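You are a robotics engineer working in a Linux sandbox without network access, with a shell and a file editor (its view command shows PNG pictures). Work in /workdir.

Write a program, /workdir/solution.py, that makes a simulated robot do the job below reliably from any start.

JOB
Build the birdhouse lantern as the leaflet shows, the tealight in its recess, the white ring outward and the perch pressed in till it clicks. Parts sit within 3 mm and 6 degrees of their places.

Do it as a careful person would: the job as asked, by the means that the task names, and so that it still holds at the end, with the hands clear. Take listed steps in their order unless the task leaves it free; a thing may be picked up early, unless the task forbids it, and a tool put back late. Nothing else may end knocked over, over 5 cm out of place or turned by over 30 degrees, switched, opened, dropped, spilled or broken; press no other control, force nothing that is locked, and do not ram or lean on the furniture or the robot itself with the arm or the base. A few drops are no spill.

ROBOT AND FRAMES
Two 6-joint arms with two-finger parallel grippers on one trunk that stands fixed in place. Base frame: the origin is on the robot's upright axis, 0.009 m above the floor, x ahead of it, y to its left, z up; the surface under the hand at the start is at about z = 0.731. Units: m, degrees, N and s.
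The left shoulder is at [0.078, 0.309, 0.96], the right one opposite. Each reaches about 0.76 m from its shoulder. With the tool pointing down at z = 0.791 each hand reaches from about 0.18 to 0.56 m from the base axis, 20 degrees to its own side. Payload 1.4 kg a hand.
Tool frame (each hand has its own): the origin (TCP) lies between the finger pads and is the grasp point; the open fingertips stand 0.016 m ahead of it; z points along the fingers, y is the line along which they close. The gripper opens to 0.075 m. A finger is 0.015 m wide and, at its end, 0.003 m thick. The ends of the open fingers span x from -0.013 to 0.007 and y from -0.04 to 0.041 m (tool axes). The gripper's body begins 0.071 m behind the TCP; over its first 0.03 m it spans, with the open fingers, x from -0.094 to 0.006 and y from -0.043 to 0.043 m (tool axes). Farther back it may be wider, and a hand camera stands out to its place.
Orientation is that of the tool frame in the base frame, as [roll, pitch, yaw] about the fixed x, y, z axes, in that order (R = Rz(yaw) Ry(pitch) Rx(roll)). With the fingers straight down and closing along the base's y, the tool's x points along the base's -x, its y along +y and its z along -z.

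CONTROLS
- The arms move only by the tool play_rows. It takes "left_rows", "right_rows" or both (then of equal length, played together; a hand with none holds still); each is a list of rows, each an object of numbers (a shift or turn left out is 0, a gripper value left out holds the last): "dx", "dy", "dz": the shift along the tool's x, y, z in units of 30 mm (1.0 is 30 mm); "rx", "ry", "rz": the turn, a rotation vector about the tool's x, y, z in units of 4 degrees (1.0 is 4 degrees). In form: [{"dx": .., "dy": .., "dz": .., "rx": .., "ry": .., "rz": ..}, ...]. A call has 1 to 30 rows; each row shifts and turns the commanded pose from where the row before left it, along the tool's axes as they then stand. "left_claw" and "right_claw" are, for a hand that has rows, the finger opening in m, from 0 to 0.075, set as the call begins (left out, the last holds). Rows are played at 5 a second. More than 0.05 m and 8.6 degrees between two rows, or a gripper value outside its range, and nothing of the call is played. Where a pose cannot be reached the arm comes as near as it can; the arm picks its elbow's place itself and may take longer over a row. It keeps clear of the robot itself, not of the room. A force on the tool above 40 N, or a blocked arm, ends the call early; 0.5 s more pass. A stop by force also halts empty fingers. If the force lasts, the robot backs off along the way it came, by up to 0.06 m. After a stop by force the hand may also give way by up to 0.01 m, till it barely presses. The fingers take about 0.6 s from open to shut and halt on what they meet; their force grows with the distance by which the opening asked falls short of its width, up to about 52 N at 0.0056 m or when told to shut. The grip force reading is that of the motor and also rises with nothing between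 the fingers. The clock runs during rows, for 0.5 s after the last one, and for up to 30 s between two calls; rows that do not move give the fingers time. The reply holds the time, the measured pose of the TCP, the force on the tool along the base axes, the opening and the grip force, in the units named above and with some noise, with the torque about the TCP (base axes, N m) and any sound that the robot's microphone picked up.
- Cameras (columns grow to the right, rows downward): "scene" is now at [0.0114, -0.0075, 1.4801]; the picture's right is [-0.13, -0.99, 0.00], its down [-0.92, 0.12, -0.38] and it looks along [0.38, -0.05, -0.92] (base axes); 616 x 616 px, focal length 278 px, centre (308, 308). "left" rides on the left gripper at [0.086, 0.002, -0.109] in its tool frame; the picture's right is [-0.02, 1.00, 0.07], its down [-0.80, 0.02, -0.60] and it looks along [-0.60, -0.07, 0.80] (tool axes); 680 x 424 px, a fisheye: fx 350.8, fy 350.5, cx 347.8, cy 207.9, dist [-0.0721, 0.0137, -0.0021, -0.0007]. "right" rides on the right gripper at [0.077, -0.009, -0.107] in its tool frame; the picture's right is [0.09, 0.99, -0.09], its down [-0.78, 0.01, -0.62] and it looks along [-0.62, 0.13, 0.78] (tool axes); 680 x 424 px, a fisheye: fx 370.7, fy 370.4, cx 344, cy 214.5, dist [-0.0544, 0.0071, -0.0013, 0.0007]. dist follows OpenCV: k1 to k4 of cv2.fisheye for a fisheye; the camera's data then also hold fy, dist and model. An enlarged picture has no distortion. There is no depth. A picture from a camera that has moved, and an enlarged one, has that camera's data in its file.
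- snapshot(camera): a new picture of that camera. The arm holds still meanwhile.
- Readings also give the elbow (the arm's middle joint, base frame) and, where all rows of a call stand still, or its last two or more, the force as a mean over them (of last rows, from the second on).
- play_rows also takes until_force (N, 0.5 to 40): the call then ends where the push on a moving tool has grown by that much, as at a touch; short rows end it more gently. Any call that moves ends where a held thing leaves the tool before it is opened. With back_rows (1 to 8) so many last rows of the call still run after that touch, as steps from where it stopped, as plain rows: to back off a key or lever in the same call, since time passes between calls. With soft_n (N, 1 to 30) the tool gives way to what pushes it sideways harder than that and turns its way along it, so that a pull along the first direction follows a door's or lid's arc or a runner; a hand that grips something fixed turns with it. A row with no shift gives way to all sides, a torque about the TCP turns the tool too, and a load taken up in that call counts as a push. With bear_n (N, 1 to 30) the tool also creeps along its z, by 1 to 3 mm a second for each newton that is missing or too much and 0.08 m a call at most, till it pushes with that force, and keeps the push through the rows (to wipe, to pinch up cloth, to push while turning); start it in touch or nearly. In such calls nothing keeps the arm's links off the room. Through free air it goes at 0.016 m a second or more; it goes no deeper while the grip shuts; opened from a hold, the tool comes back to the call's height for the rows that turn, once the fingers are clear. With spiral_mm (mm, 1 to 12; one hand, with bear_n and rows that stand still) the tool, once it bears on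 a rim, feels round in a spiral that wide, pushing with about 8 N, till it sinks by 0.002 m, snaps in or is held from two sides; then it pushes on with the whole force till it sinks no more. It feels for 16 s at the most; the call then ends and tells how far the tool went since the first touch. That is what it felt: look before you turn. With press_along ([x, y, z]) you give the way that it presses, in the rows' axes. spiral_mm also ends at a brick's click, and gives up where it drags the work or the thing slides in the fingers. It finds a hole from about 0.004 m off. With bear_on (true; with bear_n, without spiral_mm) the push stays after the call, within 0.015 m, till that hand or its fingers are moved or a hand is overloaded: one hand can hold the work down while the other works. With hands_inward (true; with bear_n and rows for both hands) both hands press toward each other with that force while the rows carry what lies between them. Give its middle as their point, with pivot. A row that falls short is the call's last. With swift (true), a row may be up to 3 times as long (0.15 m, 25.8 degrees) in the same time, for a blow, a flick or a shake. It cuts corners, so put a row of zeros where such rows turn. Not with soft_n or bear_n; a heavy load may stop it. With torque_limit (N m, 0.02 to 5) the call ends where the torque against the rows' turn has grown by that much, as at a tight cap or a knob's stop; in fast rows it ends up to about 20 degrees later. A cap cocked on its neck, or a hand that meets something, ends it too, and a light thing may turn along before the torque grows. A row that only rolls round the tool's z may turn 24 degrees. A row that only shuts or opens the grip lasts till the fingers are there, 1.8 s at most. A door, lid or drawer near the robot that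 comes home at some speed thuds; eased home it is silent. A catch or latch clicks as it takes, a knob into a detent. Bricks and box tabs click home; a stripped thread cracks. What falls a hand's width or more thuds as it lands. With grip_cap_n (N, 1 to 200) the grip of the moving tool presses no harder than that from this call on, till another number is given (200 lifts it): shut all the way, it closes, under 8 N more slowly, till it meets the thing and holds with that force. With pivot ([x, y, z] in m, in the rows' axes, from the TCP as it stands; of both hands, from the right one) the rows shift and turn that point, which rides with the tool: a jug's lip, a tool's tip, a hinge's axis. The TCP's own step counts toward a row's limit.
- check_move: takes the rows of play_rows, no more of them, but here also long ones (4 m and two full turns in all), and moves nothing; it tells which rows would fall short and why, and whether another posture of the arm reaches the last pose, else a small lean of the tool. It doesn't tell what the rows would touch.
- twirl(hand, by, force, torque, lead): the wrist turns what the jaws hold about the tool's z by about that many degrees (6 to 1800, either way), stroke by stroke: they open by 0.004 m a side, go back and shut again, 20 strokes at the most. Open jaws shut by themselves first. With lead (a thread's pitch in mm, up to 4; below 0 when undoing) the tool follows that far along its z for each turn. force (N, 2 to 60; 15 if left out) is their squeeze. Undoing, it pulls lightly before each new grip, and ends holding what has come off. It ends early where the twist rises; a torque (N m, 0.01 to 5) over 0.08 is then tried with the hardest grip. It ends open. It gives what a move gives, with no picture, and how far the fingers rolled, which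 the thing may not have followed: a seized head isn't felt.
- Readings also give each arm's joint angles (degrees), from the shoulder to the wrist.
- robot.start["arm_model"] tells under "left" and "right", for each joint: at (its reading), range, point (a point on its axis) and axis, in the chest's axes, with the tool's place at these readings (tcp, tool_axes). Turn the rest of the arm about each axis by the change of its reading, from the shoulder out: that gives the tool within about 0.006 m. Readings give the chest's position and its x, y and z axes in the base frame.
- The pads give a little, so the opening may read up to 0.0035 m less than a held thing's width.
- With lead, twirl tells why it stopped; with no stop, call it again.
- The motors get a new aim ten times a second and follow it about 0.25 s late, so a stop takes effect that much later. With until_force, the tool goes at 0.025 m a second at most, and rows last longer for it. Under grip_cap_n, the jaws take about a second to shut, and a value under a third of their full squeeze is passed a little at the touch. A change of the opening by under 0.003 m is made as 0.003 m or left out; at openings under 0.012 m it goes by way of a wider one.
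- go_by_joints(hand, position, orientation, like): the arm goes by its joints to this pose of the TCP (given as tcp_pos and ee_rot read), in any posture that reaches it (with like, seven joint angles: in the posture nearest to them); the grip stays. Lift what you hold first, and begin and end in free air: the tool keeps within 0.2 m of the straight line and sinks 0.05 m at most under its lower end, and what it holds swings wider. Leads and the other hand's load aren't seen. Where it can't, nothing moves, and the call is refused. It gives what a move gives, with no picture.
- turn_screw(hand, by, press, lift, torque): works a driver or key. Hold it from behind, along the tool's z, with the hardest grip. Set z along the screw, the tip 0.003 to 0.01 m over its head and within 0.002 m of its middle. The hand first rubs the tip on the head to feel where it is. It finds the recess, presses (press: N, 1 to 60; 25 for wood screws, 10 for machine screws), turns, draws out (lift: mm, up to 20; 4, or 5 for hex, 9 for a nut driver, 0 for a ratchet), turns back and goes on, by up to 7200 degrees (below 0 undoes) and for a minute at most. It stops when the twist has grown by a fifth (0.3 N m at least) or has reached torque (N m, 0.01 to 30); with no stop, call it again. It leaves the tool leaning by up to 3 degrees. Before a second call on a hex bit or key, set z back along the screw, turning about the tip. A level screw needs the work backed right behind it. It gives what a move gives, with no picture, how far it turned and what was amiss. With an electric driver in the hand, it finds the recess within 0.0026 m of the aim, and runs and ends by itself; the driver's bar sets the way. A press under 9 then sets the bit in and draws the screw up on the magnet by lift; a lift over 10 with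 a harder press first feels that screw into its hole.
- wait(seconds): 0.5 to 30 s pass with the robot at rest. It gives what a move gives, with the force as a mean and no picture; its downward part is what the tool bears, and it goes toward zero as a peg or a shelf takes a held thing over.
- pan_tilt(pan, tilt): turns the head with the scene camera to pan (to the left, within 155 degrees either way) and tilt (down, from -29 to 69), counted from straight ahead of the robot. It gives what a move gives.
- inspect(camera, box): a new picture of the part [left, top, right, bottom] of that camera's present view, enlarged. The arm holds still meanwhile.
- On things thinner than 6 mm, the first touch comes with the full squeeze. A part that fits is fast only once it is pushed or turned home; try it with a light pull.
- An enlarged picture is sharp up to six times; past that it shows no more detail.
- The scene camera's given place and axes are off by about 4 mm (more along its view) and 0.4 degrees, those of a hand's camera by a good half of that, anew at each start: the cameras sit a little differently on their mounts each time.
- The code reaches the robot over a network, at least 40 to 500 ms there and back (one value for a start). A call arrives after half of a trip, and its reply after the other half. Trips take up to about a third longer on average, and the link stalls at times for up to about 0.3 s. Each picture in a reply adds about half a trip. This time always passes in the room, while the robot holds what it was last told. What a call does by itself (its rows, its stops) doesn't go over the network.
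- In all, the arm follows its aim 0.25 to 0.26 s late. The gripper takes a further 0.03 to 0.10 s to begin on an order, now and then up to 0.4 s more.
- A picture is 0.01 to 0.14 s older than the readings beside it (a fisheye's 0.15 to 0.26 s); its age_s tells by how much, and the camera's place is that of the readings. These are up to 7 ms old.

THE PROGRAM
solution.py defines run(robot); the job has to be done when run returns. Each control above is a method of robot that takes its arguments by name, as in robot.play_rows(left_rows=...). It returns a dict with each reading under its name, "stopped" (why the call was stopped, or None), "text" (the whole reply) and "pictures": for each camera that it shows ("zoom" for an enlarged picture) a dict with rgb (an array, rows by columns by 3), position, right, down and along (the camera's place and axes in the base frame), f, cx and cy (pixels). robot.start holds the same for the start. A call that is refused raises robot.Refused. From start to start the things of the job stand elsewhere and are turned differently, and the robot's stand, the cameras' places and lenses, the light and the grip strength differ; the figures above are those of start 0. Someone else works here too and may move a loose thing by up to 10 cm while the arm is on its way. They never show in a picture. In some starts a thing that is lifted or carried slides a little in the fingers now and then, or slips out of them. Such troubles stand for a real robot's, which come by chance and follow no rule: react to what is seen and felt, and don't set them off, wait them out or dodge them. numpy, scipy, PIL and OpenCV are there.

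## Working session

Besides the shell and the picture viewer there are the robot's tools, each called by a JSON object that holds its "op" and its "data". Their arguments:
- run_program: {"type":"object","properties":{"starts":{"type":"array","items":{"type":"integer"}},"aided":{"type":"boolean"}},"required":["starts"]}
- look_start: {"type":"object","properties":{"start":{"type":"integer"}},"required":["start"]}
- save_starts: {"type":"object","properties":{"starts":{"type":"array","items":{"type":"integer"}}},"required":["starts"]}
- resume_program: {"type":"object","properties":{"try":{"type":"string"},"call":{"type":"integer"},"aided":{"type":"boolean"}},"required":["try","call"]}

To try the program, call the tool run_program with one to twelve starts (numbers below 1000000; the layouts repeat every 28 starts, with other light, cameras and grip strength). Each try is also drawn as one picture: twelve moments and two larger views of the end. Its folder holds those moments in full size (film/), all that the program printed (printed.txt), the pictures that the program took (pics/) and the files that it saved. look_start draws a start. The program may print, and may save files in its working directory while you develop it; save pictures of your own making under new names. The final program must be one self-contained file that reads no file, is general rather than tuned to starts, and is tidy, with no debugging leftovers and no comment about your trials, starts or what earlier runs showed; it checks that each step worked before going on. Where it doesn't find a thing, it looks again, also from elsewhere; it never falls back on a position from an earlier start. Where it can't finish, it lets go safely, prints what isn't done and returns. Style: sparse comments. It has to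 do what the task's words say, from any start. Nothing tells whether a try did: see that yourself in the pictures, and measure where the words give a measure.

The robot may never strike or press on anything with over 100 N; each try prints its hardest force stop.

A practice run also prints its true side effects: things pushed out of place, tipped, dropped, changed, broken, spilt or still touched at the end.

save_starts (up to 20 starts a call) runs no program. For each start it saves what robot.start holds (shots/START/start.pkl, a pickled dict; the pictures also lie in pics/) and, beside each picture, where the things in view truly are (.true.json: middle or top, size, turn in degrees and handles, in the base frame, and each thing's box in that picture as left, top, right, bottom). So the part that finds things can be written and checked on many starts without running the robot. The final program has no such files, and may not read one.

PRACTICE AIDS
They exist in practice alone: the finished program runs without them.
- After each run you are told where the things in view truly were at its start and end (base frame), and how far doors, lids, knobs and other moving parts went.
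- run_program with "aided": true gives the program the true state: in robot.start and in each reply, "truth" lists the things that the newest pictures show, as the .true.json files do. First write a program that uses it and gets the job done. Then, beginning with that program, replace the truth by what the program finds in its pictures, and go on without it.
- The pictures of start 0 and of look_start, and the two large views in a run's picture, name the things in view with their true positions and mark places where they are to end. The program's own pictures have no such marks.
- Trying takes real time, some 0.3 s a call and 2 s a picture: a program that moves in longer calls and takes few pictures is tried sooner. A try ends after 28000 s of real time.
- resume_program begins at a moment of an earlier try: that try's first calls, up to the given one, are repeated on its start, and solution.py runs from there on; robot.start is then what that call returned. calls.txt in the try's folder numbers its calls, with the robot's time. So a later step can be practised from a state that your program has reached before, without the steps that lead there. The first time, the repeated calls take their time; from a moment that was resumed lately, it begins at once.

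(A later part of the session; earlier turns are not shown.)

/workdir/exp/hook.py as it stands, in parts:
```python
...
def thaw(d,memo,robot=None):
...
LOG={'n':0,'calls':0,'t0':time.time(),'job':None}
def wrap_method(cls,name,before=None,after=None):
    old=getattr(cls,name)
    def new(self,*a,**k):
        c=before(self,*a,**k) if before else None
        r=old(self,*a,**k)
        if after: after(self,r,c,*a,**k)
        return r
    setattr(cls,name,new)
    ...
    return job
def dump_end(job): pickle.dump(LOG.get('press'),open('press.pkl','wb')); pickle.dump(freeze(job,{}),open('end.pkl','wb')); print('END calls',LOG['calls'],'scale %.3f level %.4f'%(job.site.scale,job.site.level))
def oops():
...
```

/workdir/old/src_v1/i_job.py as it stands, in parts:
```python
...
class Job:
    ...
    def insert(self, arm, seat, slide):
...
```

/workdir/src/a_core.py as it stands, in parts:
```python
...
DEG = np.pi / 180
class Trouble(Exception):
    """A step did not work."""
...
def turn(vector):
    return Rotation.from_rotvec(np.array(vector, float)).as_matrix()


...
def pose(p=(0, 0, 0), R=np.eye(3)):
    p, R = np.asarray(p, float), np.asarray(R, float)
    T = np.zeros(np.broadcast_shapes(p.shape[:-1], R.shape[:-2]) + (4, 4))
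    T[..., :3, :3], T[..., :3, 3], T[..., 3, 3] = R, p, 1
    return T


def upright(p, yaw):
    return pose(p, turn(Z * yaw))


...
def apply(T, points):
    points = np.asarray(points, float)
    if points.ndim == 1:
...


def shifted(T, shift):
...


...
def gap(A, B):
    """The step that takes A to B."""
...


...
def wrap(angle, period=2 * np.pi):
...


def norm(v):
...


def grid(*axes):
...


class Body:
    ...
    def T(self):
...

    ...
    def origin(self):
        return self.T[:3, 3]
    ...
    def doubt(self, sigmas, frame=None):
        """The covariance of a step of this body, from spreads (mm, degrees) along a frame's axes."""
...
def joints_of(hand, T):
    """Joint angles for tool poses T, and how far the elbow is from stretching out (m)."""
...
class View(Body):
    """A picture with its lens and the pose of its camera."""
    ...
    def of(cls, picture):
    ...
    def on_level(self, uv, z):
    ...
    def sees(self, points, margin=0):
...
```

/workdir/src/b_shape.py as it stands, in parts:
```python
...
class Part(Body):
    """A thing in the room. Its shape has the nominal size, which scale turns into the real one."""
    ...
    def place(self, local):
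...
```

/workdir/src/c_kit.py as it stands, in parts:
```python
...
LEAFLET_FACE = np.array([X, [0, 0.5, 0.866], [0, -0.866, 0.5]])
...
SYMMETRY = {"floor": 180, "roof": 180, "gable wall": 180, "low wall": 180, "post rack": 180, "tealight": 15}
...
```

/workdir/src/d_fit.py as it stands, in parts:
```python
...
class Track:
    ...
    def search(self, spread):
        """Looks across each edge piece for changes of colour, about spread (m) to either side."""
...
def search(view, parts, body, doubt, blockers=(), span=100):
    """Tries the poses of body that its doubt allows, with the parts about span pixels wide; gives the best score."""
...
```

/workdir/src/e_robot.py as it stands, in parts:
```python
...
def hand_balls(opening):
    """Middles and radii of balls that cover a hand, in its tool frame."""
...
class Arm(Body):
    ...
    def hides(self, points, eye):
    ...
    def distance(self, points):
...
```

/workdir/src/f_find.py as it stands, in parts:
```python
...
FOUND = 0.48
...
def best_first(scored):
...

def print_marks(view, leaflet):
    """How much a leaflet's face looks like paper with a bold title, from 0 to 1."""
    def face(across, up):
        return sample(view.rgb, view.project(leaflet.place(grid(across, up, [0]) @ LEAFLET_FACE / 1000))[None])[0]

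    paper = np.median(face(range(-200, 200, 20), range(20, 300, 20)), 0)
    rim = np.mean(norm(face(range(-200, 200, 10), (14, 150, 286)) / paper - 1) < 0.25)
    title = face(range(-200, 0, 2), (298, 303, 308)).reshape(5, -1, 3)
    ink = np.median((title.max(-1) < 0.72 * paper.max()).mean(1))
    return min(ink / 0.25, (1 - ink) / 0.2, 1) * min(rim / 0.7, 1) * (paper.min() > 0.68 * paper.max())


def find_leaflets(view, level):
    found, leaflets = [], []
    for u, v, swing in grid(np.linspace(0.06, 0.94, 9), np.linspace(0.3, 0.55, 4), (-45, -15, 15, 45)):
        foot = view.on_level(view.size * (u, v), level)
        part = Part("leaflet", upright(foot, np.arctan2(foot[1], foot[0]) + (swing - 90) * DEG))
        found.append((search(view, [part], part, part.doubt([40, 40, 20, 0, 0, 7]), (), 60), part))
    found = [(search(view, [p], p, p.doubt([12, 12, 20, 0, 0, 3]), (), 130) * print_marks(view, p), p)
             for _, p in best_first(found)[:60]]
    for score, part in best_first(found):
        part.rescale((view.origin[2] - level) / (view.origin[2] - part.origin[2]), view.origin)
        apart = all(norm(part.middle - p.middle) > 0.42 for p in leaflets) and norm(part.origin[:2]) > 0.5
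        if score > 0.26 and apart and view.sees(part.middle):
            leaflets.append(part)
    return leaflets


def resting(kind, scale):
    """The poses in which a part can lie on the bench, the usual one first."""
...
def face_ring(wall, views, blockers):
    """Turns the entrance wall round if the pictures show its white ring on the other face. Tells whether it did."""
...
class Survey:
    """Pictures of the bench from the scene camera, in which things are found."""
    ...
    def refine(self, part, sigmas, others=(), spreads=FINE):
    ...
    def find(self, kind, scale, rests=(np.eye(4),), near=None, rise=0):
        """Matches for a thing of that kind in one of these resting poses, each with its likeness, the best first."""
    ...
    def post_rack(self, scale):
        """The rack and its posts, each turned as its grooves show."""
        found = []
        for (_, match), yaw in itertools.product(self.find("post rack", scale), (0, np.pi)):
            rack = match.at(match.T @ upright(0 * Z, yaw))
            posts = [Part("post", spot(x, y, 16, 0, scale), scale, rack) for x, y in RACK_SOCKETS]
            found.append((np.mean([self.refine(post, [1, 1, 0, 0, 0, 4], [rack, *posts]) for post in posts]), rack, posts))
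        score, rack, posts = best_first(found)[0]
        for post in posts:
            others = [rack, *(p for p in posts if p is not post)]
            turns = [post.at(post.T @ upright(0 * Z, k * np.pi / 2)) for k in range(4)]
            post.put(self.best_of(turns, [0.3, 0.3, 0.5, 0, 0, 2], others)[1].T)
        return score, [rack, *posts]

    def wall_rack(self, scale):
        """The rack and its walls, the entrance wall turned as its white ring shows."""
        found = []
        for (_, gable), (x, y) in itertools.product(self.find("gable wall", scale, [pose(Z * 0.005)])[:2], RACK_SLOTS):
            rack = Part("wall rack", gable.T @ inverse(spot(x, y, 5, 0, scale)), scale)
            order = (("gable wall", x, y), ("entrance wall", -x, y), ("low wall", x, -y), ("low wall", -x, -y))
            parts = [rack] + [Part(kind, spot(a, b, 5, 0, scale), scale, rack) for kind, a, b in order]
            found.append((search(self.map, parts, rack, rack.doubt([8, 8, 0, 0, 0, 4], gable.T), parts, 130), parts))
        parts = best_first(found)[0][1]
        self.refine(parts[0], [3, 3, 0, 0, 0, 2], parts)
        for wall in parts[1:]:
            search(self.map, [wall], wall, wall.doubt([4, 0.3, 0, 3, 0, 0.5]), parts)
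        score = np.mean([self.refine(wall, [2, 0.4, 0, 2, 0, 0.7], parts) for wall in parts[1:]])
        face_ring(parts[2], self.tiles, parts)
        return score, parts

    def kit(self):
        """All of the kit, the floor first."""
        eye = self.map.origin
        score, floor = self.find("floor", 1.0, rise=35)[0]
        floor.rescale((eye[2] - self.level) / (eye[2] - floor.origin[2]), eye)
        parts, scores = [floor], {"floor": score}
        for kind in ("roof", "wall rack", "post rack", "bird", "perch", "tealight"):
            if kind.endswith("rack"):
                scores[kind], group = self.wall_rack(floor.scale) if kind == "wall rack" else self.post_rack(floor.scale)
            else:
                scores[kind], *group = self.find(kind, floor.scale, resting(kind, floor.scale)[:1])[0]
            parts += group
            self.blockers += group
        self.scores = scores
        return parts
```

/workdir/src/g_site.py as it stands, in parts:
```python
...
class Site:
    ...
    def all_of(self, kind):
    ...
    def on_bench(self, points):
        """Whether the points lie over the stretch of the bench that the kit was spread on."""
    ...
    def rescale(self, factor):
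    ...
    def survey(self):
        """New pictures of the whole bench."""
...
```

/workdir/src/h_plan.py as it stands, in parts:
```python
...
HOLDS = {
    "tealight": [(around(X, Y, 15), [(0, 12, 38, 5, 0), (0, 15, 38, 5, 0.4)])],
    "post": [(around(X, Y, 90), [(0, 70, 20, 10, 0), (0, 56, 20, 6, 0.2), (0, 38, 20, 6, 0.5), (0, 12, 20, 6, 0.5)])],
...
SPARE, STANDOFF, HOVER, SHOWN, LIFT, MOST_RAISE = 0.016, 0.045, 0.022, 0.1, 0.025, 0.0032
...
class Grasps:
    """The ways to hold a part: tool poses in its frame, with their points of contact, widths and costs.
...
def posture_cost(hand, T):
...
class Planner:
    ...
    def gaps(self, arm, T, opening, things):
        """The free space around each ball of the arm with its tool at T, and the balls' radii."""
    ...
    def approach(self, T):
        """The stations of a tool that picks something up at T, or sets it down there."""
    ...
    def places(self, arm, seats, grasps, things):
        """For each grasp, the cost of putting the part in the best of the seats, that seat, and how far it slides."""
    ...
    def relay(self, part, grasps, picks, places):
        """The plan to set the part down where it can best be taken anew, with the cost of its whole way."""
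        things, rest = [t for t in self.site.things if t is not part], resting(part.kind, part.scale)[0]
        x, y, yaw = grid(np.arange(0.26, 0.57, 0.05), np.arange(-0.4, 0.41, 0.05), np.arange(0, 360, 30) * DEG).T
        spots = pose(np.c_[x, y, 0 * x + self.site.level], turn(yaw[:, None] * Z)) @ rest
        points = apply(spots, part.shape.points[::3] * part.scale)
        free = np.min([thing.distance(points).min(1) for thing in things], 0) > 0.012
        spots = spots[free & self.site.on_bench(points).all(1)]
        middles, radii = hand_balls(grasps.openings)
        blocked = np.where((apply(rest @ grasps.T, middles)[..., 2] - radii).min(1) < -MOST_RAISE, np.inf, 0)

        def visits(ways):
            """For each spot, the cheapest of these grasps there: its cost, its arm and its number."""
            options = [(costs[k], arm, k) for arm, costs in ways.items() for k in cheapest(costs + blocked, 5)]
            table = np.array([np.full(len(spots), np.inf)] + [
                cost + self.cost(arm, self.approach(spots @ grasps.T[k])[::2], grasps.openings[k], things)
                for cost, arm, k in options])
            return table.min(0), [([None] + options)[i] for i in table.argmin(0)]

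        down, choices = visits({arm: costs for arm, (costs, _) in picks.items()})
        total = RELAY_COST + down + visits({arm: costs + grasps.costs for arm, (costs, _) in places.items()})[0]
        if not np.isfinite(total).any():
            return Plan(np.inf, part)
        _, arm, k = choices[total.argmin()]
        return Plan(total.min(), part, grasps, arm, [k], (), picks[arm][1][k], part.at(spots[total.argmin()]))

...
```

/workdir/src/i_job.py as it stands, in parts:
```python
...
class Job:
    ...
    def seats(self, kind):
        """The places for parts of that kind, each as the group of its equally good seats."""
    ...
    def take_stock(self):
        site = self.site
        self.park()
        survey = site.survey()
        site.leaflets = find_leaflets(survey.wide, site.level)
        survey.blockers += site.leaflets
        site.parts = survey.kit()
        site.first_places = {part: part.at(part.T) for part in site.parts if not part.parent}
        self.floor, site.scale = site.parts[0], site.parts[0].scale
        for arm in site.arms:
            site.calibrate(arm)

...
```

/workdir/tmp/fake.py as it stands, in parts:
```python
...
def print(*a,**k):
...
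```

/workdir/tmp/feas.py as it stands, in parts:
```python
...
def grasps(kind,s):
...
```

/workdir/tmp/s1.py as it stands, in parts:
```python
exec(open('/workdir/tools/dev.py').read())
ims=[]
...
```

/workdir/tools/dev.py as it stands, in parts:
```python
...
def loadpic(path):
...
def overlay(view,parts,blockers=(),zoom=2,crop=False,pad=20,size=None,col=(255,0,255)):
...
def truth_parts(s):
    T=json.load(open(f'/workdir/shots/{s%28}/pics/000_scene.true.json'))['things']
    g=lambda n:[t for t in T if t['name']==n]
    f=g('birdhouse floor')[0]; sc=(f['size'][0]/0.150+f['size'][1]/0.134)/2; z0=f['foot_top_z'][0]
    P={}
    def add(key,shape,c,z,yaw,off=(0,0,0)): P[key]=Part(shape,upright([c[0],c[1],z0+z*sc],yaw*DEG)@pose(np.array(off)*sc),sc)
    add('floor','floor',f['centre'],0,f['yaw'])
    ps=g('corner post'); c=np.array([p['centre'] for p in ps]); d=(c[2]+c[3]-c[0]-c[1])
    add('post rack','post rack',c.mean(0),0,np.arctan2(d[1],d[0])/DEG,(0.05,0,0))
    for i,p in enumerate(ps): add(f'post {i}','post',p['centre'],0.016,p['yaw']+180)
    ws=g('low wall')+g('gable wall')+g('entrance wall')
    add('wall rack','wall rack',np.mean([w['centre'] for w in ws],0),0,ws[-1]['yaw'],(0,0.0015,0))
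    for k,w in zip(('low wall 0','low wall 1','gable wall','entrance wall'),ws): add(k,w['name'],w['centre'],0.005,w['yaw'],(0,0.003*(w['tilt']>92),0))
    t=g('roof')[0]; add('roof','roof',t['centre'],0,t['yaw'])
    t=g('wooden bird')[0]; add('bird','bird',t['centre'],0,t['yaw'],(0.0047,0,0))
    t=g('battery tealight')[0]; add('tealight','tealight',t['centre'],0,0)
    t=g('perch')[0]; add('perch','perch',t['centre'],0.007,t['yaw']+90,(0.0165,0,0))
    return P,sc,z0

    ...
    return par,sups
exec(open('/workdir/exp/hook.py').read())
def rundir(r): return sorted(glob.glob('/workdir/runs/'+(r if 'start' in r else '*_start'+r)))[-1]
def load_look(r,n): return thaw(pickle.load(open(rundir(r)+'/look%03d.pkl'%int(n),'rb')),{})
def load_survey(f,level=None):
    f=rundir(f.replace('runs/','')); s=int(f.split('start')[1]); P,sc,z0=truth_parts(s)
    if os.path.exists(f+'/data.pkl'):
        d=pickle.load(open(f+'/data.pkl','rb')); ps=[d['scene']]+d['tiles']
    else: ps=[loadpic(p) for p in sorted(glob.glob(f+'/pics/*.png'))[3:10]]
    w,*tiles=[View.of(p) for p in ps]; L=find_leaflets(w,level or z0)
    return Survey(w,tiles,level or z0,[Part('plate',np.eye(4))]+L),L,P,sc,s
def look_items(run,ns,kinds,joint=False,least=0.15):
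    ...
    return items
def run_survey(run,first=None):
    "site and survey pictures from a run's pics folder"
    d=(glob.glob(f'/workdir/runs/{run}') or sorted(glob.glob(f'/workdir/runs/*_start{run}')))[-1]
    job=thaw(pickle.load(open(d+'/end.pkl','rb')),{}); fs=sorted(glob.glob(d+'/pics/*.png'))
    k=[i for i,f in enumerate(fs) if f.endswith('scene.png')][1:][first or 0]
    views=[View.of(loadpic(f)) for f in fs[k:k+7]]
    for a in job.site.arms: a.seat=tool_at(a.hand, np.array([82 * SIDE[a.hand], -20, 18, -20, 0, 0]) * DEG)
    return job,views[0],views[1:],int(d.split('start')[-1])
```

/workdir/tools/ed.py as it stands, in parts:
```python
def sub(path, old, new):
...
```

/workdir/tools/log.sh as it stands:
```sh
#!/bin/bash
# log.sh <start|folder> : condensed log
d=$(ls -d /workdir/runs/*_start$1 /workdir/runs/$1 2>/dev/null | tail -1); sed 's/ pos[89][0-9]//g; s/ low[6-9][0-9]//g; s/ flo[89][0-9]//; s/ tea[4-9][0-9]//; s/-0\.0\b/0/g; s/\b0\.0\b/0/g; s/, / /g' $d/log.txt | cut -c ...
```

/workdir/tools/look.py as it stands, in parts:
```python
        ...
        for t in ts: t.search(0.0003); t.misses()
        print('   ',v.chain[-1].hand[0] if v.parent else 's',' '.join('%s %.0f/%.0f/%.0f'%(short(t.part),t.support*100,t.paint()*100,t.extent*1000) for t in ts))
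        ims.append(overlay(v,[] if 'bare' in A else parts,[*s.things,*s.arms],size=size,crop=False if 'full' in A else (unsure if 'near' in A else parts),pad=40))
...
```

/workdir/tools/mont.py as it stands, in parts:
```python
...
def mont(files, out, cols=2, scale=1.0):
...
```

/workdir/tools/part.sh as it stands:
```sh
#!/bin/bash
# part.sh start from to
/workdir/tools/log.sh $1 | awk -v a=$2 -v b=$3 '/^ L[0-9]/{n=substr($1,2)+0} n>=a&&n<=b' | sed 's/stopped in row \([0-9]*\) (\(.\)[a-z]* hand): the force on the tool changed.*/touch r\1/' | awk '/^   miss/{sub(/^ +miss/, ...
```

View /workdir/tmp/a.png

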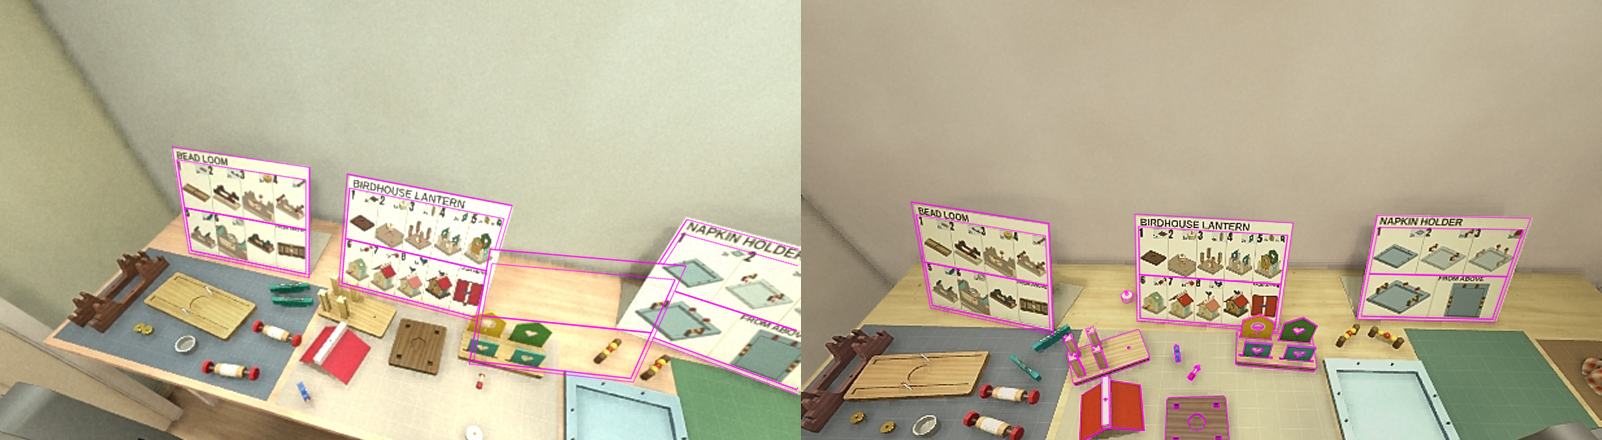

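```bash
cd /workdir && python3 - <<'EOF'
s=open('tools/dev.py').read(); open('tools/dev.py','w').write(s[:s.index('def run_survey')])
EOF
cat > tmp/s2.py <<'EOF'
exec(open('/workdir/tools/dev.py').read())
def cands(view, level):
    found, leaflets = [], []
    for u, v, swing in grid(np.linspace(0.06, 0.94, 9), np.linspace(0.3, 0.55, 4), (-45, -15, 15, 45)):
        foot = view.on_level(view.size * (u, v), level)
        part = Part("leaflet", upright(foot, np.arctan2(foot[1], foot[0]) + (swing - 90) * DEG))
        found.append((search(view, [part], part, part.doubt([40, 40, 20, 0, 0, 7]), (), 60), part))
    found = [((a:=search(view, [p], p, p.doubt([12, 12, 20, 0, 0, 3]), (), 130)) * (b:=print_marks(view, p)), p,a,b) for _, p in best_first(found)[:60]]
    out=[]
    for score, part,a,b in best_first(found):
        part.rescale((view.origin[2] - level) / (view.origin[2] - part.origin[2]), view.origin)
        apart = all(norm(part.middle - p.middle) > 0.42 for p in leaflets) and norm(part.origin[:2]) > 0.5
        if score > 0.15 and apart and view.sees(part.middle):
            leaflets.append(part); out.append('%.2f*%.2f s%.2f'%(a,b,part.scale))
    return out
for d in sorted(glob.glob('runs/017_start*')+glob.glob('runs/035_start*')+glob.glob('runs/038_start*')):
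    if os.path.exists(d+'/data.pkl'): p=pickle.load(open(d+'/data.pkl','rb'))['scene']
    else: p=loadpic(sorted(glob.glob(d+'/pics/*.png'))[3])
    print(d[5:],*cands(View.of(p),.74),sep=' | ')
EOF
python3 tmp/s2.py; tools/part.sh 22 0 31 | cut -c1-230
```

```text
017_start0 | 0.63*1.00 s0.91 | 0.55*1.00 s0.92 | 0.41*1.00 s0.91
017_start1 | 0.59*1.00 s0.99 | 0.47*1.00 s1.01 | 0.46*1.00 s0.99
017_start10 | 0.56*1.00 s0.93 | 0.54*1.00 s0.96 | 0.49*1.00 s0.95
017_start11 | 0.53*0.98 s0.87 | 0.43*1.00 s0.90 | 0.35*0.93 s0.93
017_start15 | 0.51*1.00 s1.00 | 0.44*1.00 s1.02
017_start18 | 0.53*1.00 s0.92 | 0.52*0.73 s0.95
017_start2 | 0.50*1.00 s1.01 | 0.50*1.00 s1.04 | 0.39*1.00 s1.01
017_start20 | 0.59*1.00 s1.01 | 0.54*1.00 s1.01 | 0.49*1.00 s1.01 | 0.37*0.92 s1.02
017_start26 | 0.50*1.00 s0.95 | 0.43*1.00 s1.00 | 0.39*1.00 s0.98
017_start3 | 0.49*1.00 s1.02 | 0.44*1.00 s1.02 | 0.33*0.90 s1.04
017_start6 | 0.52*1.00 s1.01 | 0.51*1.00 s1.02
017_start9 | 0.56*1.00 s0.96 | 0.51*1.00 s0.97 | 0.35*1.00 s0.99
035_start0 | 0.63*1.00 s0.91 | 0.56*1.00 s0.92 | 0.41*1.00 s0.91
035_start1 | 0.59*1.00 s0.99 | 0.47*1.00 s1.02 | 0.46*1.00 s1.03
035_start14 | 0.57*1.00 s1.00 | 0.51*1.00 s0.99 | 0.51*1.00 s0.98
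035_start27 | 0.52*1.00 s0.93 | 0.42*1.00 s0.92 | 0.39*1.00 s0.93
035_start4 | 0.61*1.00 s0.95 | 0.60*1.00 s0.94 | 0.46*1.00 s0.95
035_start8 | 0.61*1.00 s0.95 | 0.57*1.00 s0.98 | 0.47*1.00 s0.98
038_start1 | 0.59*1.00 s0.99 | 0.47*1.00 s1.01 | 0.46*1.00 s1.03
038_start22 | 0.51*1.00 s0.92 | 0.41*1.00 s0.92
038_start26 | 0.50*1.00 s0.95 | 0.44*1.00 s1.00 | 0.38*1.00 s0.98
038_start8 | 0.61*1.00 s0.95 | 0.57*1.00 s0.98 | 0.47*1.00 s0.99 | 0.31*0.96 s0.93

DRAG c17 tealight left [-58.  16.]
  grip c19 0 mm 39.2 N
  view dropped scene
 L1 c22 sl l[-5.4 -5.8 -8.1|-0.7 1.2 -0.4] r[-2.0 -1.9 -0.7|0 0 -0.1] tea[2.2 1.4 -2.0|0 0 0.9]
dragged [13.6 4.9 -2.0|0 0 -13.7]
DRAG c37 tealight left [-60.   0.]
  grip c39 0 mm 39.0 N
 L2 c41 l l[1.9 -3.3 4.0|1.2 -1.5 -1.3] r[-1.7 -1.3 -0.7|0 0 0] tea[2.2 2.4 -1.3|0 0 0.4]
dragged [-58.4 -0.6 -1.3|0 0 0.8]
PLAN c56 t175 cpu73 tealight 1.3 left [[0 0 14.0]] pitch 40 40 skew 0 slide 0.003 [0. 0.] 
 L3 c61 sl tea[-0.3 -0.1 0.1|0 0 1.9]
 L4 c63 l l[-0.2 1.9 -0.2|0.1 0.1 0.1]
  grip c67 33.9 mm 6.2 N
  grip c69 33.9 mm 6.9 N
 L5 c70 l tea*65 tea*[-3.6 0.1 -3.6|-0.4 1.4 0.6]
 L6 c74 slr tea*68 l[3.5 -2.7 -4.2|-0.3 0.2 0.7] r[-3.4 -3.1 0.3|4.0 -0.4 -2.3] flo[-0.8 -0.1 1.1|0 0 0.1] tea*[-0.7 -0.2 0.5|0.2 -0.2 0.1] M [2.5 -4.9 13.9] [-0.2 0.3 0] [2 -3 -1]
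 L7 c80 slr tea*65 tea*[-0.3 0 0.7|0.2 0.1 0] M [1.7 0 6.8] [-0.4 -0.1 0.1] [0 1 1]
 L8 c89 lr tea*57 tea*[-0.6 0.3 0.3|-0.4 0.8 0.2] M [0.4 -0.2 -1.0] [0.3 0.9 0.1] [-1 2 3]
 L9 c95 slr tea*66 tea*[0.2 0 0|0.1 -0.4 -0.1] M [0.6 0.6 5.5] [-0.1 -0.3 0.1] [0 -1 -1]
  !c102 touch r5
 L10 c106 lr tea*62 tea*[0.1 -0.1 0.3|-0.1 0 0.3] M [0.6 -0.6 -0.7] [0.2 -0.4 -0.4] [-2 3 3]
 L11 c112 slr tea*66 tea*[0.1 -0.1 -0.6|0.3 -0.3 -0.3] M [-1.2 -0.3 5.2] [-0.1 -0.2 -0.2] [1 -3 0]
 L12 c121 lr tea*64 tea*[0.1 0.1 0.3|-0.3 0.7 0.2] M [-0.2 -0.1 -0.9] [0.3 0.9 0.2] [-2 3 2]
 L13 c128 slr tea*66 l[0.9 1.0 0.7|0 -0.1 0.3] tea*[-0.4 -0.3 -0.2|0.3 -0.4 0] M [1.6 0.8 7.2] [-0.2 -0.5 0.1] [0 1 0]
  !c132 touch r6
 L14 c136 lr tea*59 tea*[0.1 -0.2 0|0.4 -0.5 -0.1] M [0.8 -1.3 -0.2] [-0.5 -1.1 -0.2] [-2 4 4]
 L15 c143 slr tea*66 l[-1.2 -1.4 -0.6|0 0.2 -0.3] tea*[0 0.2 -0.1|-0.1 -0.5 -0.2] M [-0.9 -1.1 4.8] [-0.1 -0.3 0] [-1 1 -1]
 L16 c149 lr tea*66 tea*[0.1 -0.2 -0.3|0 0.8 0.3] M [2.5 0.5 0.8] [-0.2 0.3 -0.1] [-1 1 4]
 L17 c156 slr tea*66 l[1.4 1.6 0.4|0 -0.1 0.4] tea*[0.2 0.1 0.4|-0.2 0.5 0.2] M [1.9 0.8 5.8] [0.4 0.2 0.3] [0 1 -1]
 L18 c163 lr tea*56 tea*[-0.4 0.1 -0.1|0.1 -0.3 -0.4] M [-0.6 -0.7 0] [-0.3 -0.6 0.3] [-2 3 2]
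 L19 c170 slr tea*64 l[-1.4 -1.7 -0.4|-0.1 0.1 -0.3] tea*[0.2 0.1 -0.4|-0.2 0.2 0.2] M [-1.3 -1.7 5.0] [0.2 0.5 -0.4] [1 -2 -1]
 L20 c176 lr tea*66 l[1.0 0.4 1.1|0 -0.3 0.3] tea*[-0.1 0.4 0.5|-0.6 0.1 0.2] M [3.5 -0.4 0.4] [0.3 -0.5 0.4] [-2 2 3]
 L21 c181 slr tea*63 tea*[-0.1 -0.2 -0.2|0.2 -0.2 0] M [-0.1 0.7 5.3] [0.1 -0.2 0] [1 -1 -1]
 L22 c190 lr tea*70 tea*[0.2 -0.5 -0.6|0.6 1.4 -0.2] M [-0.6 -0.5 0.2] [-1.0 1.0 -0.3] [-1 1 4]
 L23 c197 slr tea*65 tea*[0 0.1 0.5|-0.4 0.9 0.4] M [1.4 0.5 5.7] [0.7 0.6 0.2] [1 0 1]
 L24 c206 lr tea*70 tea*[0.3 0.8 -0.3|-0.5 1.6 -0.4] M [0 0.2 0.2] [0.2 1.1 0.9] [0 0 3]
 L25 c212 slr tea*65 tea*[-0.1 -0.5 -0.1|0.2 0 0.3] M [-1.2 0.1 4.7] [0.2 0.6 -0.6] [0 2 -1]
 L26 c221 lr tea*67 tea*[-0.7 -0.1 1.2|0 0.5 0] M [1.4 -2.1 0] [-0.2 0.1 0.2] [-1 3 2]
 L27 c228 slr tea*66 tea*[0.8 -0.2 -0.8|0.2 0.7 0] M [-1.0 -0.6 6.2] [-0.4 0.7 -0.2] [1 0 -1]
  !c235 touch r6
 L28 c239 lr tea*67 l[-0.6 -1.2 0.8|-0.2 0.1 -0.3] tea*[-1.0 -0.2 0.8|0.1 0.7 0.2] M [0.1 0.3 0.5] [-0.5 0.2 -0.1] [-2 2 4]
 L29 c246 slr tea*69 tea*[0.8 0.1 -0.4|0.2 0.1 -0.4] M [0 0 6.1] [-0.6 0.2 0] [1 -2 0]
 L30 c255 lr tea*64 l[-1.1 -1.7 -0.1|-0.3 0.4 -0.5] tea*[-1.8 0 0.7|-0.3 -0.8 0.5] M [-0.2 -2.4 0.2] [0.7 -1.2 0.1] [0 1 4]
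Setback: the tealight does not go in
Setback: the tealight is out of reach
Setback: the tealight is out of reach
Setback: the tealight is out of reach
Setback: the tealight is out of reach
Setback: the tealight is out of reach
Setback: the tealight is out of reach
UNDONE ['tealight' 'post' 'low wall' 'entrance wall' 'gable wall' 'perch' 'roof' 'bird']
END calls 313 scale 0.927 level 0.7378
```

```bash
cd /workdir; cat tools/log.sh; sed -n 60,70p runs/038_start22/calls.txt | cut -c1-330; ls runs/038_start22/job*; cat > tmp/d4.py <<'EOF'
exec(open('/workdir/tools/dev.py').read())
for n in (3,4,5):
    job,(views,parts,*r)=load_look('038_start22',n); a=job.site.arms[0]; t=job.site.all_of('tealight')[0]
    print(n,'read',a.read[:3,3],'aim',a.aim[:3,3],'T',a.T[:3,3],'tea',t.origin,joints_of('left',a.read)[0]/DEG)
fs=sorted(glob.glob('runs/038_start22/job*.pkl'))
job,a=thaw(pickle.load(open(fs[-1],'rb')),{}); pl=job.planner; t=job.site.all_of('tealight')[0]
g=Grasps(t,pl.flops); print(t.parent, g.widths[-1],g.costs[-1]); rest=resting('tealight',t.scale)[0]; m,r=hand_balls(g.openings); print((apply(rest@g.T,m)[...,2]-r).min(1)[-1])
things=[x for x in job.site.things if x is not t]
picks={a:pl.picks(a,t,g) for a in job.site.arms}; places={a:pl.places(a,job.seats('tealight')[0],g,things) for a in job.site.arms}
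print([(c[0].min(),c[0][-1]) for c in (*picks.values(),*places.values())]); print(pl.relay(t,g,picks,places).cost)
EOF
python3 tmp/d4.py
```

```text
#!/bin/bash
# log.sh <start|folder> : condensed log
d=$(ls -d /workdir/runs/*_start$1 /workdir/runs/$1 2>/dev/null | tail -1); sed 's/ pos[89][0-9]//g; s/ low[6-9][0-9]//g; s/ flo[89][0-9]//; s/ tea[4-9][0-9]//; s/-0\.0\b/0/g; s/\b0\.0\b/0/g; s/, / /g' $d/log.txt | cut -c1-${W:-170}
60 172.4 s inspect
61 172.5 s inspect
62 173.9 s play_rows
63 174.0 s inspect
64 175.3 s play_rows
65 176.3 s play_rows
66 177.3 s play_rows
67 179.5 s play_rows
68 181.1 s play_rows
69 182.1 s play_rows
70 182.2 s inspect
runs/038_start22/job017.pkl
runs/038_start22/job028.pkl
runs/038_start22/job037.pkl
runs/038_start22/job047.pkl
runs/038_start22/job056.pkl
runs/038_start22/job257.pkl
runs/038_start22/job266.pkl
runs/038_start22/job275.pkl
runs/038_start22/job284.pkl
runs/038_start22/job293.pkl
runs/038_start22/job302.pkl
runs/038_start22/job311.pkl
3 read [0.6635 0.392  0.8078] aim [0.6648 0.3927 0.8071] T [0.6558 0.3853 0.7999] tea [0.6845 0.3834 0.7367] [ 10.5798  59.4843 -28.172  -71.7197  -9.9104 -10.976 ]
4 read [0.6732 0.3906 0.7904] aim [0.6741 0.3919 0.788 ] T [0.6658 0.3841 0.7822] tea [0.6842 0.3833 0.7368] [ 10.077   63.3154 -31.3543 -72.8564  -8.9839 -10.4453]
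5 read [0.682  0.3867 0.7863] aim [0.6828 0.3872 0.7882] T [0.6743 0.3821 0.7778] tea [0.6829 0.3814 0.7568] [  9.4616  66.2861 -36.37   -70.7562  -8.1244  -8.9463]
<__main__.Arm object at 0x7f979b764e20> 0.0349 0.4
-0.002555489842662253
[(np.float64(0.0), np.float64(0.0)), (np.float64(inf), np.float64(inf)), (np.float64(0.024645611700590233), np.float64(inf)), (np.float64(0.024645611700590233), np.float64(inf))]
inf
```

```bash
cd /workdir && sed -i 's/ s\/ tea\[4-9\]\[0-9\]\/\/;/ s\/ tea[6-9][0-9]\/\/;/' tools/log.sh; grep -E "^ L[1-5] " runs/038_start22/log.txt | cut -c1-60; python3 tools/near.py 038_start22 tea 1:l 2:l 3:l 4:l 5:l
```

```text
 L1 c22 sl tea61 l[-5.4 -5.8 -8.1 | -0.7 1.2 -0.4] r[-2.0 -1
 L2 c41 l tea68 l[1.9 -3.3 4.0 | 1.2 -1.5 -1.3] r[-1.7 -1.3 
 L3 c61 sl tea67 tea[-0.3 -0.1 0.1 | 0.0 -0.0 1.9]
 L4 c63 l tea63 l[-0.2 1.9 -0.2 | 0.1 0.1 0.1]
 L5 c70 l tea*65 tea*[-3.6 0.1 -3.6 | -0.4 1.4 0.6]
```

View /workdir/tmp/a.png

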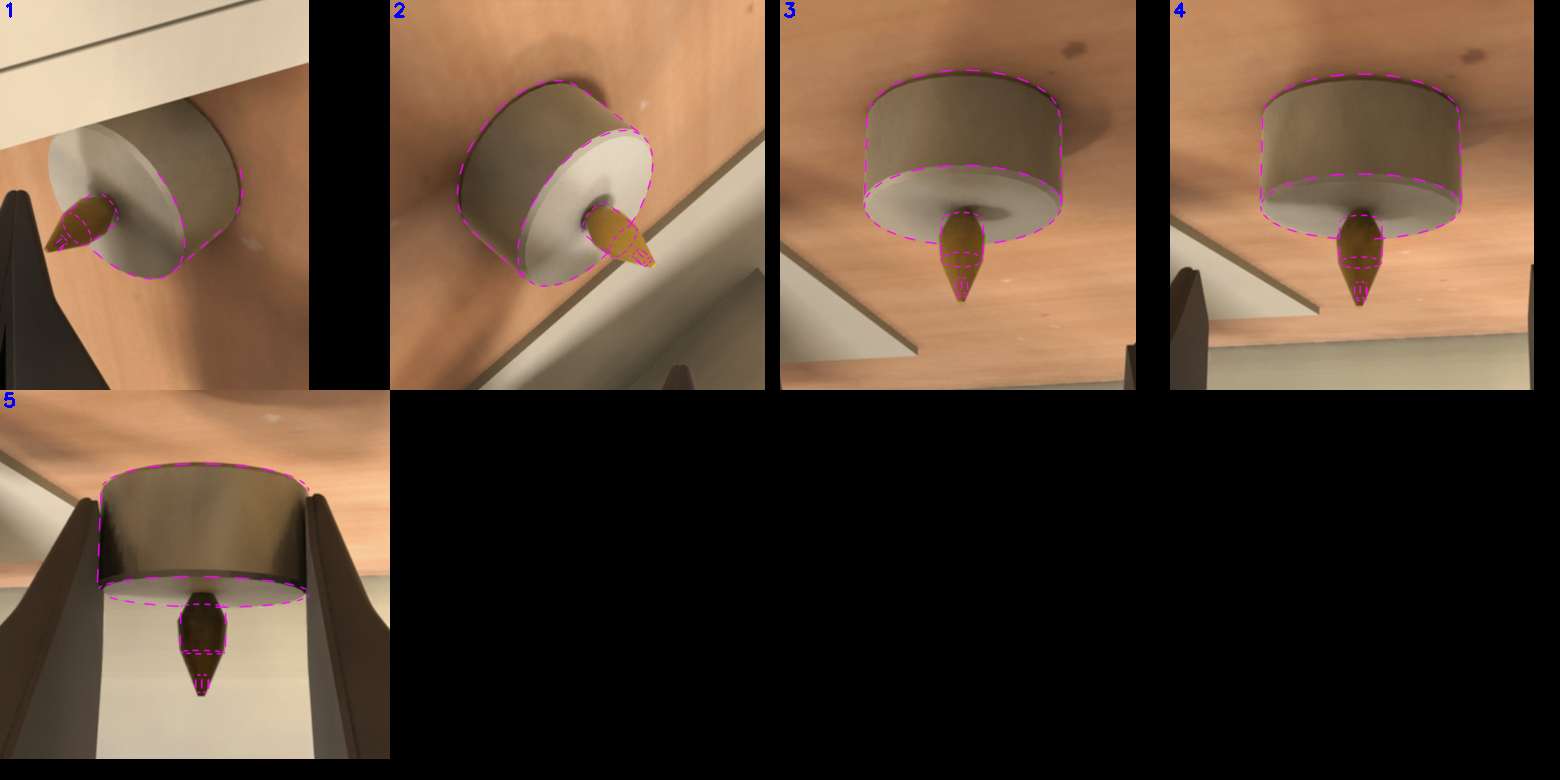

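```bash
cd /workdir && cat >> tmp/d4.py <<'EOF'
x, y, yaw = grid(np.arange(0.26, 0.57, 0.05), np.arange(-0.4, 0.41, 0.05), np.arange(0, 360, 30) * DEG).T
spots = pose(np.c_[x, y, 0 * x + job.site.level], turn(yaw[:, None] * Z)) @ rest
points = apply(spots, t.shape.points[::3] * t.scale)
free = np.min([thing.distance(points).min(1) for thing in things], 0) > 0.012
spots = spots[free & job.site.on_bench(points).all(1)]; print(len(spots))
a=job.site.arms[0]; st=pl.approach(spots@g.T[-1])
print([np.isfinite(posture_cost('left',T)).sum() for T in st]); gp,r=pl.gaps(a,st[0],g.openings[-1],things); print(gp[:,r<.005].min(1).max(),gp[:,r>.005].min(1).max())
S,L,P,sc,s=load_survey('038_start22',.74); mont([overlay(S.wide,L,zoom=1.6)[100:640]],'tmp/a.png',1)
EOF
python3 tmp/d4.py | tail -3
```

```text
276
[np.int64(110), np.int64(111), np.int64(109), np.int64(109)]
0.0001945192770226871 0.006406915096962031
```

View /workdir/tmp/a.png

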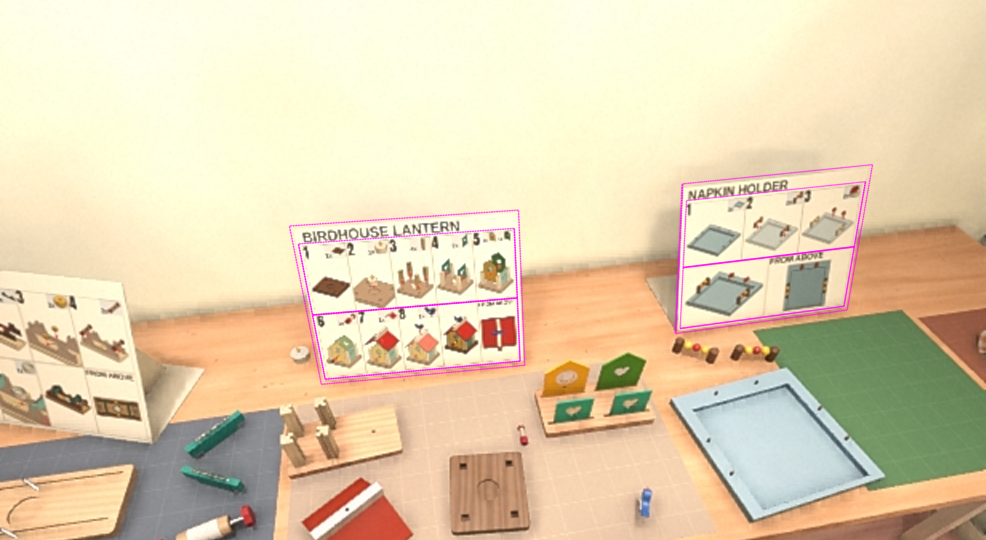

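```bash
cd /workdir && python3 - <<'EOF'
import sys; sys.path.insert(0,'tools')
from ed import sub
sub('src/f_find.py','def find_leaflets(view, level):\n','''def find_leaflets(view, level, shown):
    """The leaflets that stand on the bench. They hide neither each other nor the things that are shown."""
''')
sub('src/f_find.py','''        if score > 0.26 and apart and view.sees(part.middle):
''','''        marks = np.concatenate([(p.middle + 4 * p.corners) / 5 for p in shown]
                               + [p.place(grid((-190, 0, 190), (30, 160, 290), [0]) @ LEAFLET_FACE / 1000) for p in leaflets])
        if score > 0.26 and apart and view.sees(part.middle) and not part.hides(marks, view.origin).any():
''')
sub('src/f_find.py','''        """All of the kit, the floor first."""
        eye = self.map.origin
        score, floor = self.find("floor", 1.0, rise=35)[0]
        floor.rescale((eye[2] - self.level) / (eye[2] - floor.origin[2]), eye)
        parts, scores = [floor], {"floor": score}
        for kind in ("roof", "wall rack", "post rack", "bird", "perch", "tealight"):
            if kind.endswith("rack"):
                scores[kind], group = self.wall_rack(floor.scale) if kind == "wall rack" else self.post_rack(floor.scale)
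            else:
                scores[kind], *group = self.find(kind, floor.scale, resting(kind, floor.scale)[:1])[0]
            parts += group
            self.blockers += group
        self.scores = scores
        return parts
''','''        """All of the kit, the floor first, and the leaflets. A loose part that isn't found counts as lost."""
        eye, (floor,) = self.map.origin, surest(self.find("floor", 1.0, rise=35), "floor")
        floor.rescale((eye[2] - self.level) / (eye[2] - floor.origin[2]), eye)
        parts = [floor, *self.wall_rack(floor.scale)]
        leaflets = find_leaflets(self.wide, self.level, parts)
        self.blockers += parts + leaflets
        parts += self.post_rack(floor.scale)
        self.blockers += parts[-5:]
        for kind in ("roof", "bird", "perch", "tealight"):
            matches = self.find(kind, floor.scale, resting(kind, floor.scale)[:1])
            score, part = matches[0] if matches else (0, Part(kind, np.eye(4), floor.scale))
            part.lost = score < FOUND
            parts.append(part)
            self.blockers.append(part)
        return parts, leaflets
''')
sub('src/f_find.py','''def print_marks(''','''def surest(scored, name):
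    if not scored or best_first(scored)[0][0] < FOUND:
        raise Trouble(f"the {name} is not in sight")
    return best_first(scored)[0][1:]


def print_marks(''')
sub('src/f_find.py','score, rack, posts = best_first(found)[0]','rack, posts = surest(found, "post rack")')
sub('src/f_find.py','return score, [rack, *posts]','return [rack, *posts]')
sub('src/f_find.py','''        parts = best_first(found)[0][1]
        self.refine(parts[0], [3, 3, 0, 0, 0, 2], parts)
        for wall in parts[1:]:
            search(self.map, [wall], wall, wall.doubt([4, 0.3, 0, 3, 0, 0.5]), parts)
        score = np.mean([self.refine(wall, [2, 0.4, 0, 2, 0, 0.7], parts) for wall in parts[1:]])
        face_ring(parts[2], self.tiles, parts)
        return score, parts
''','''        for _, parts in best_first(found)[:1]:
            self.refine(parts[0], [3, 3, 0, 0, 0, 2], parts)
            for wall in parts[1:]:
                search(self.map, [wall], wall, wall.doubt([4, 0.3, 0, 3, 0, 0.5]), parts)
            found = [(np.mean([self.refine(wall, [2, 0.4, 0, 2, 0, 0.7], parts) for wall in parts[1:]]), parts)]
        (parts,) = surest(found, "wall rack")
        face_ring(parts[2], self.tiles, parts)
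        return parts
''')
sub('src/i_job.py','''        survey = site.survey()
        site.leaflets = find_leaflets(survey.wide, site.level)
        survey.blockers += site.leaflets
        site.parts = survey.kit()
''','''        site.parts, site.leaflets = site.survey().kit()
''')
sub('src/h_plan.py','[(0, 12, 38, 5, 0), (0, 15, 38, 5, 0.4)]','[(0, 13, 38, 5, 0), (0, 15.5, 38, 5, 0.1), (0, 18, 38, 5, 0.3)]')
sub('src/h_plan.py','''        things, rest = [t for t in self.site.things if t is not part], resting(part.kind, part.scale)[0]
''','''        things, rest = [t for t in self.site.things if t is not part], resting(part.kind, part.scale)[0]
''')
sub('src/h_plan.py','''        blocked = np.where((apply(rest @ grasps.T, middles)[..., 2] - radii).min(1) < -MOST_RAISE, np.inf, 0)

        def visits(ways):
            """For each spot, the cheapest of these grasps there: its cost, its arm and its number."""
''','''        heights = (apply(rest @ grasps.T, middles)[..., 2] - radii).min(1)

        def visits(ways, drop=0.0):
            """For each spot, the cheapest of these grasps there: its cost, its arm and its number."""
            blocked, above = np.where(heights + drop < -MOST_RAISE, np.inf, 0), shifted(spots, Z * drop)
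''')
sub('src/h_plan.py','self.approach(spots @ grasps.T[k])','self.approach(above @ grasps.T[k])')
sub('src/h_plan.py','in picks.items()})\n','in picks.items()}, 0.006 * isinstance(part.parent, Arm))\n')
sub('tools/dev.py','''L=find_leaflets(w,level or z0)
    return Survey(w,tiles,level or z0,[Part('plate',np.eye(4))]+L),L,P,sc,s''','''L=[]
    return Survey(w,tiles,level or z0,[Part('plate',np.eye(4))]),L,P,sc,s''')
sub('exp/hook.py','''            odd=[''','''            if n=='play_rows': LOG.setdefault('trace',{})[LOG['calls']]={**{k:v for k,v in r.items() if k not in('pictures','text')},**{a.hand+'_aim':a.aim for a in LOG['job'].site.arms}}
            odd=[''')
sub('exp/hook.py',"pickle.dump(LOG.get('press'),open('press.pkl','wb'))","pickle.dump(LOG.get('trace'),open('trace.pkl','wb'))")
EOF
cat > tmp/surv.py <<'EOF'
exec(open('/workdir/tools/dev.py').read())
ims=[]; SC={}
wrap_method(Survey,'find',None,lambda s,r,c,kind,*a,**k:SC.update({kind[:4]:'%.2f'%r[0][0]+''.join(['/%.2f'%q for q,p in r if norm(p.middle-r[0][1].middle)>.03][:1])}))
_s=surest
def surest(x,n): SC[n[:4]]='%.2f'%max(e[0] for e in x); return _s(x,n)
for f in sys.argv[1:]:
    t=time.time(); S,L,P,sc,s=load_survey(f); w=S.wide; ps,L=S.kit(); bad=[]
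    for p in ps:
        q=min((q for q in P.values() if q.kind==p.kind),key=lambda q:norm(q.origin-p.origin)); g=gap(q.T,p.T); a=wrap(g[5]/DEG,{**SYMMETRY,'wall rack':180,'post rack':360}.get(p.kind,360))
        if norm(g[:3])>.02 or abs(a)>8: bad.append('%s %.0f/%.0f'%(p.kind,norm(g[:3])*1000,a))
    print(s,'%.3f'%(ps[0].scale/sc),*[k[:2]+v.replace('0.','') for k,v in SC.items()],len(L),'%.0fs'%(time.time()-t),*bad,flush=True)
    pickle.dump([(l.seat,l.scale) for l in L],open(f'tmp/leaf{s%28}.pkl','wb'))
    ims.append(overlay(w,ps+L,zoom=1)[60:430])
mont(ims,'tmp/a.png',3)
EOF
(python3 tmp/surv.py runs/017_start{0,1,2,3,6,9,10,11,15} > tmp/o1 2>&1 & python3 tmp/surv.py runs/017_start{18,20} runs/035_start{4,14,27} runs/038_start* > tmp/o2 2>&1; wait; cat tmp/o1 tmp/o2); python3 tmp/fake.py 26 22 11 tea
```

```text
0 1.001 fl99 ga52/23 wa80 po76 ro78/24 bi85 pe93/41 te71/31 3 23s
1 1.003 fl98 ga47/27 wa88 po75 ro93/29 bi71 pe85/29 te70/32 3 19s
2 0.984 fl99 ga52/25 wa77 po94 ro86/27 bi84 pe93/41 te70/38 3 19s
3 0.998 fl95 ga40/22 wa74 po95 ro92/24 bi73 pe89/43 te74/27 3 19s post 4/90
6 0.998 fl97 ga51/30 wa80 po85 ro85/29 bi84/17 pe85/41 te73/35 2 17s
9 0.977 fl98 ga65/48 wa71 po79 ro87/27 bi75 pe94/44 te67/32 3 22s post 8/-90
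10 0.993 fl99 ga42/24 wa82 po74 ro87/34 bi81/22 pe94/44 te63/42 3 17s post 1/-91 post 2/-90
11 0.977 fl99 ga54/24 wa92 po82 ro89/30 bi72/41 pe93/42 te74/42 3 17s
15 0.992 fl96 ga51/21 wa79 po90 ro88/31 bi67 pe93/41 te73/40 2 22s post 3/-90
18 0.992 fl92 ga50/19 wa79 po69 ro83/27 bi72/20 pe88/47 te74/64 2 21s
20 0.986 fl84 ga58/30 wa84 po84 ro85/20 bi67/19 pe84/39 te73/39 3 19s
4 0.982 fl98 ga42/23 wa75 po83 ro91/35 bi91/00 pe88/45 te70/30 3 21s
14 0.986 fl98 ga56/22 wa83 po72 ro68/19 bi72/35 pe89/41 te68/28 3 18s post 8/91
27 0.999 fl97 ga49/20 wa76 po82 ro92/20 bi88 pe90/44 te64/29 3 19s
1 1.000 fl96 ga49/25 wa87 po71 ro82/28 bi66 pe90/28 te69/28 3 17s
22 0.987 fl98 ga38/20 wa73 po86 ro92/23 bi72 pe91/42 te68/29 2 18s post 14/-90 post 15/90
26 0.995 fl96 ga58/27 wa78 po88 ro90/17 bi97 pe92/34 te66/30 3 16s
8 0.999 fl83 ga56/28 wa83 po80 ro89/20 bi81 pe91/39 te65/29 3 22s
26 <<THE TEALIGHT IS OUT OF REACH>> 38s
22 DRAG(tea -57 15) t 36s
11 DRAG(tea -75 -129) te:r2.3(40,40) 30s
```

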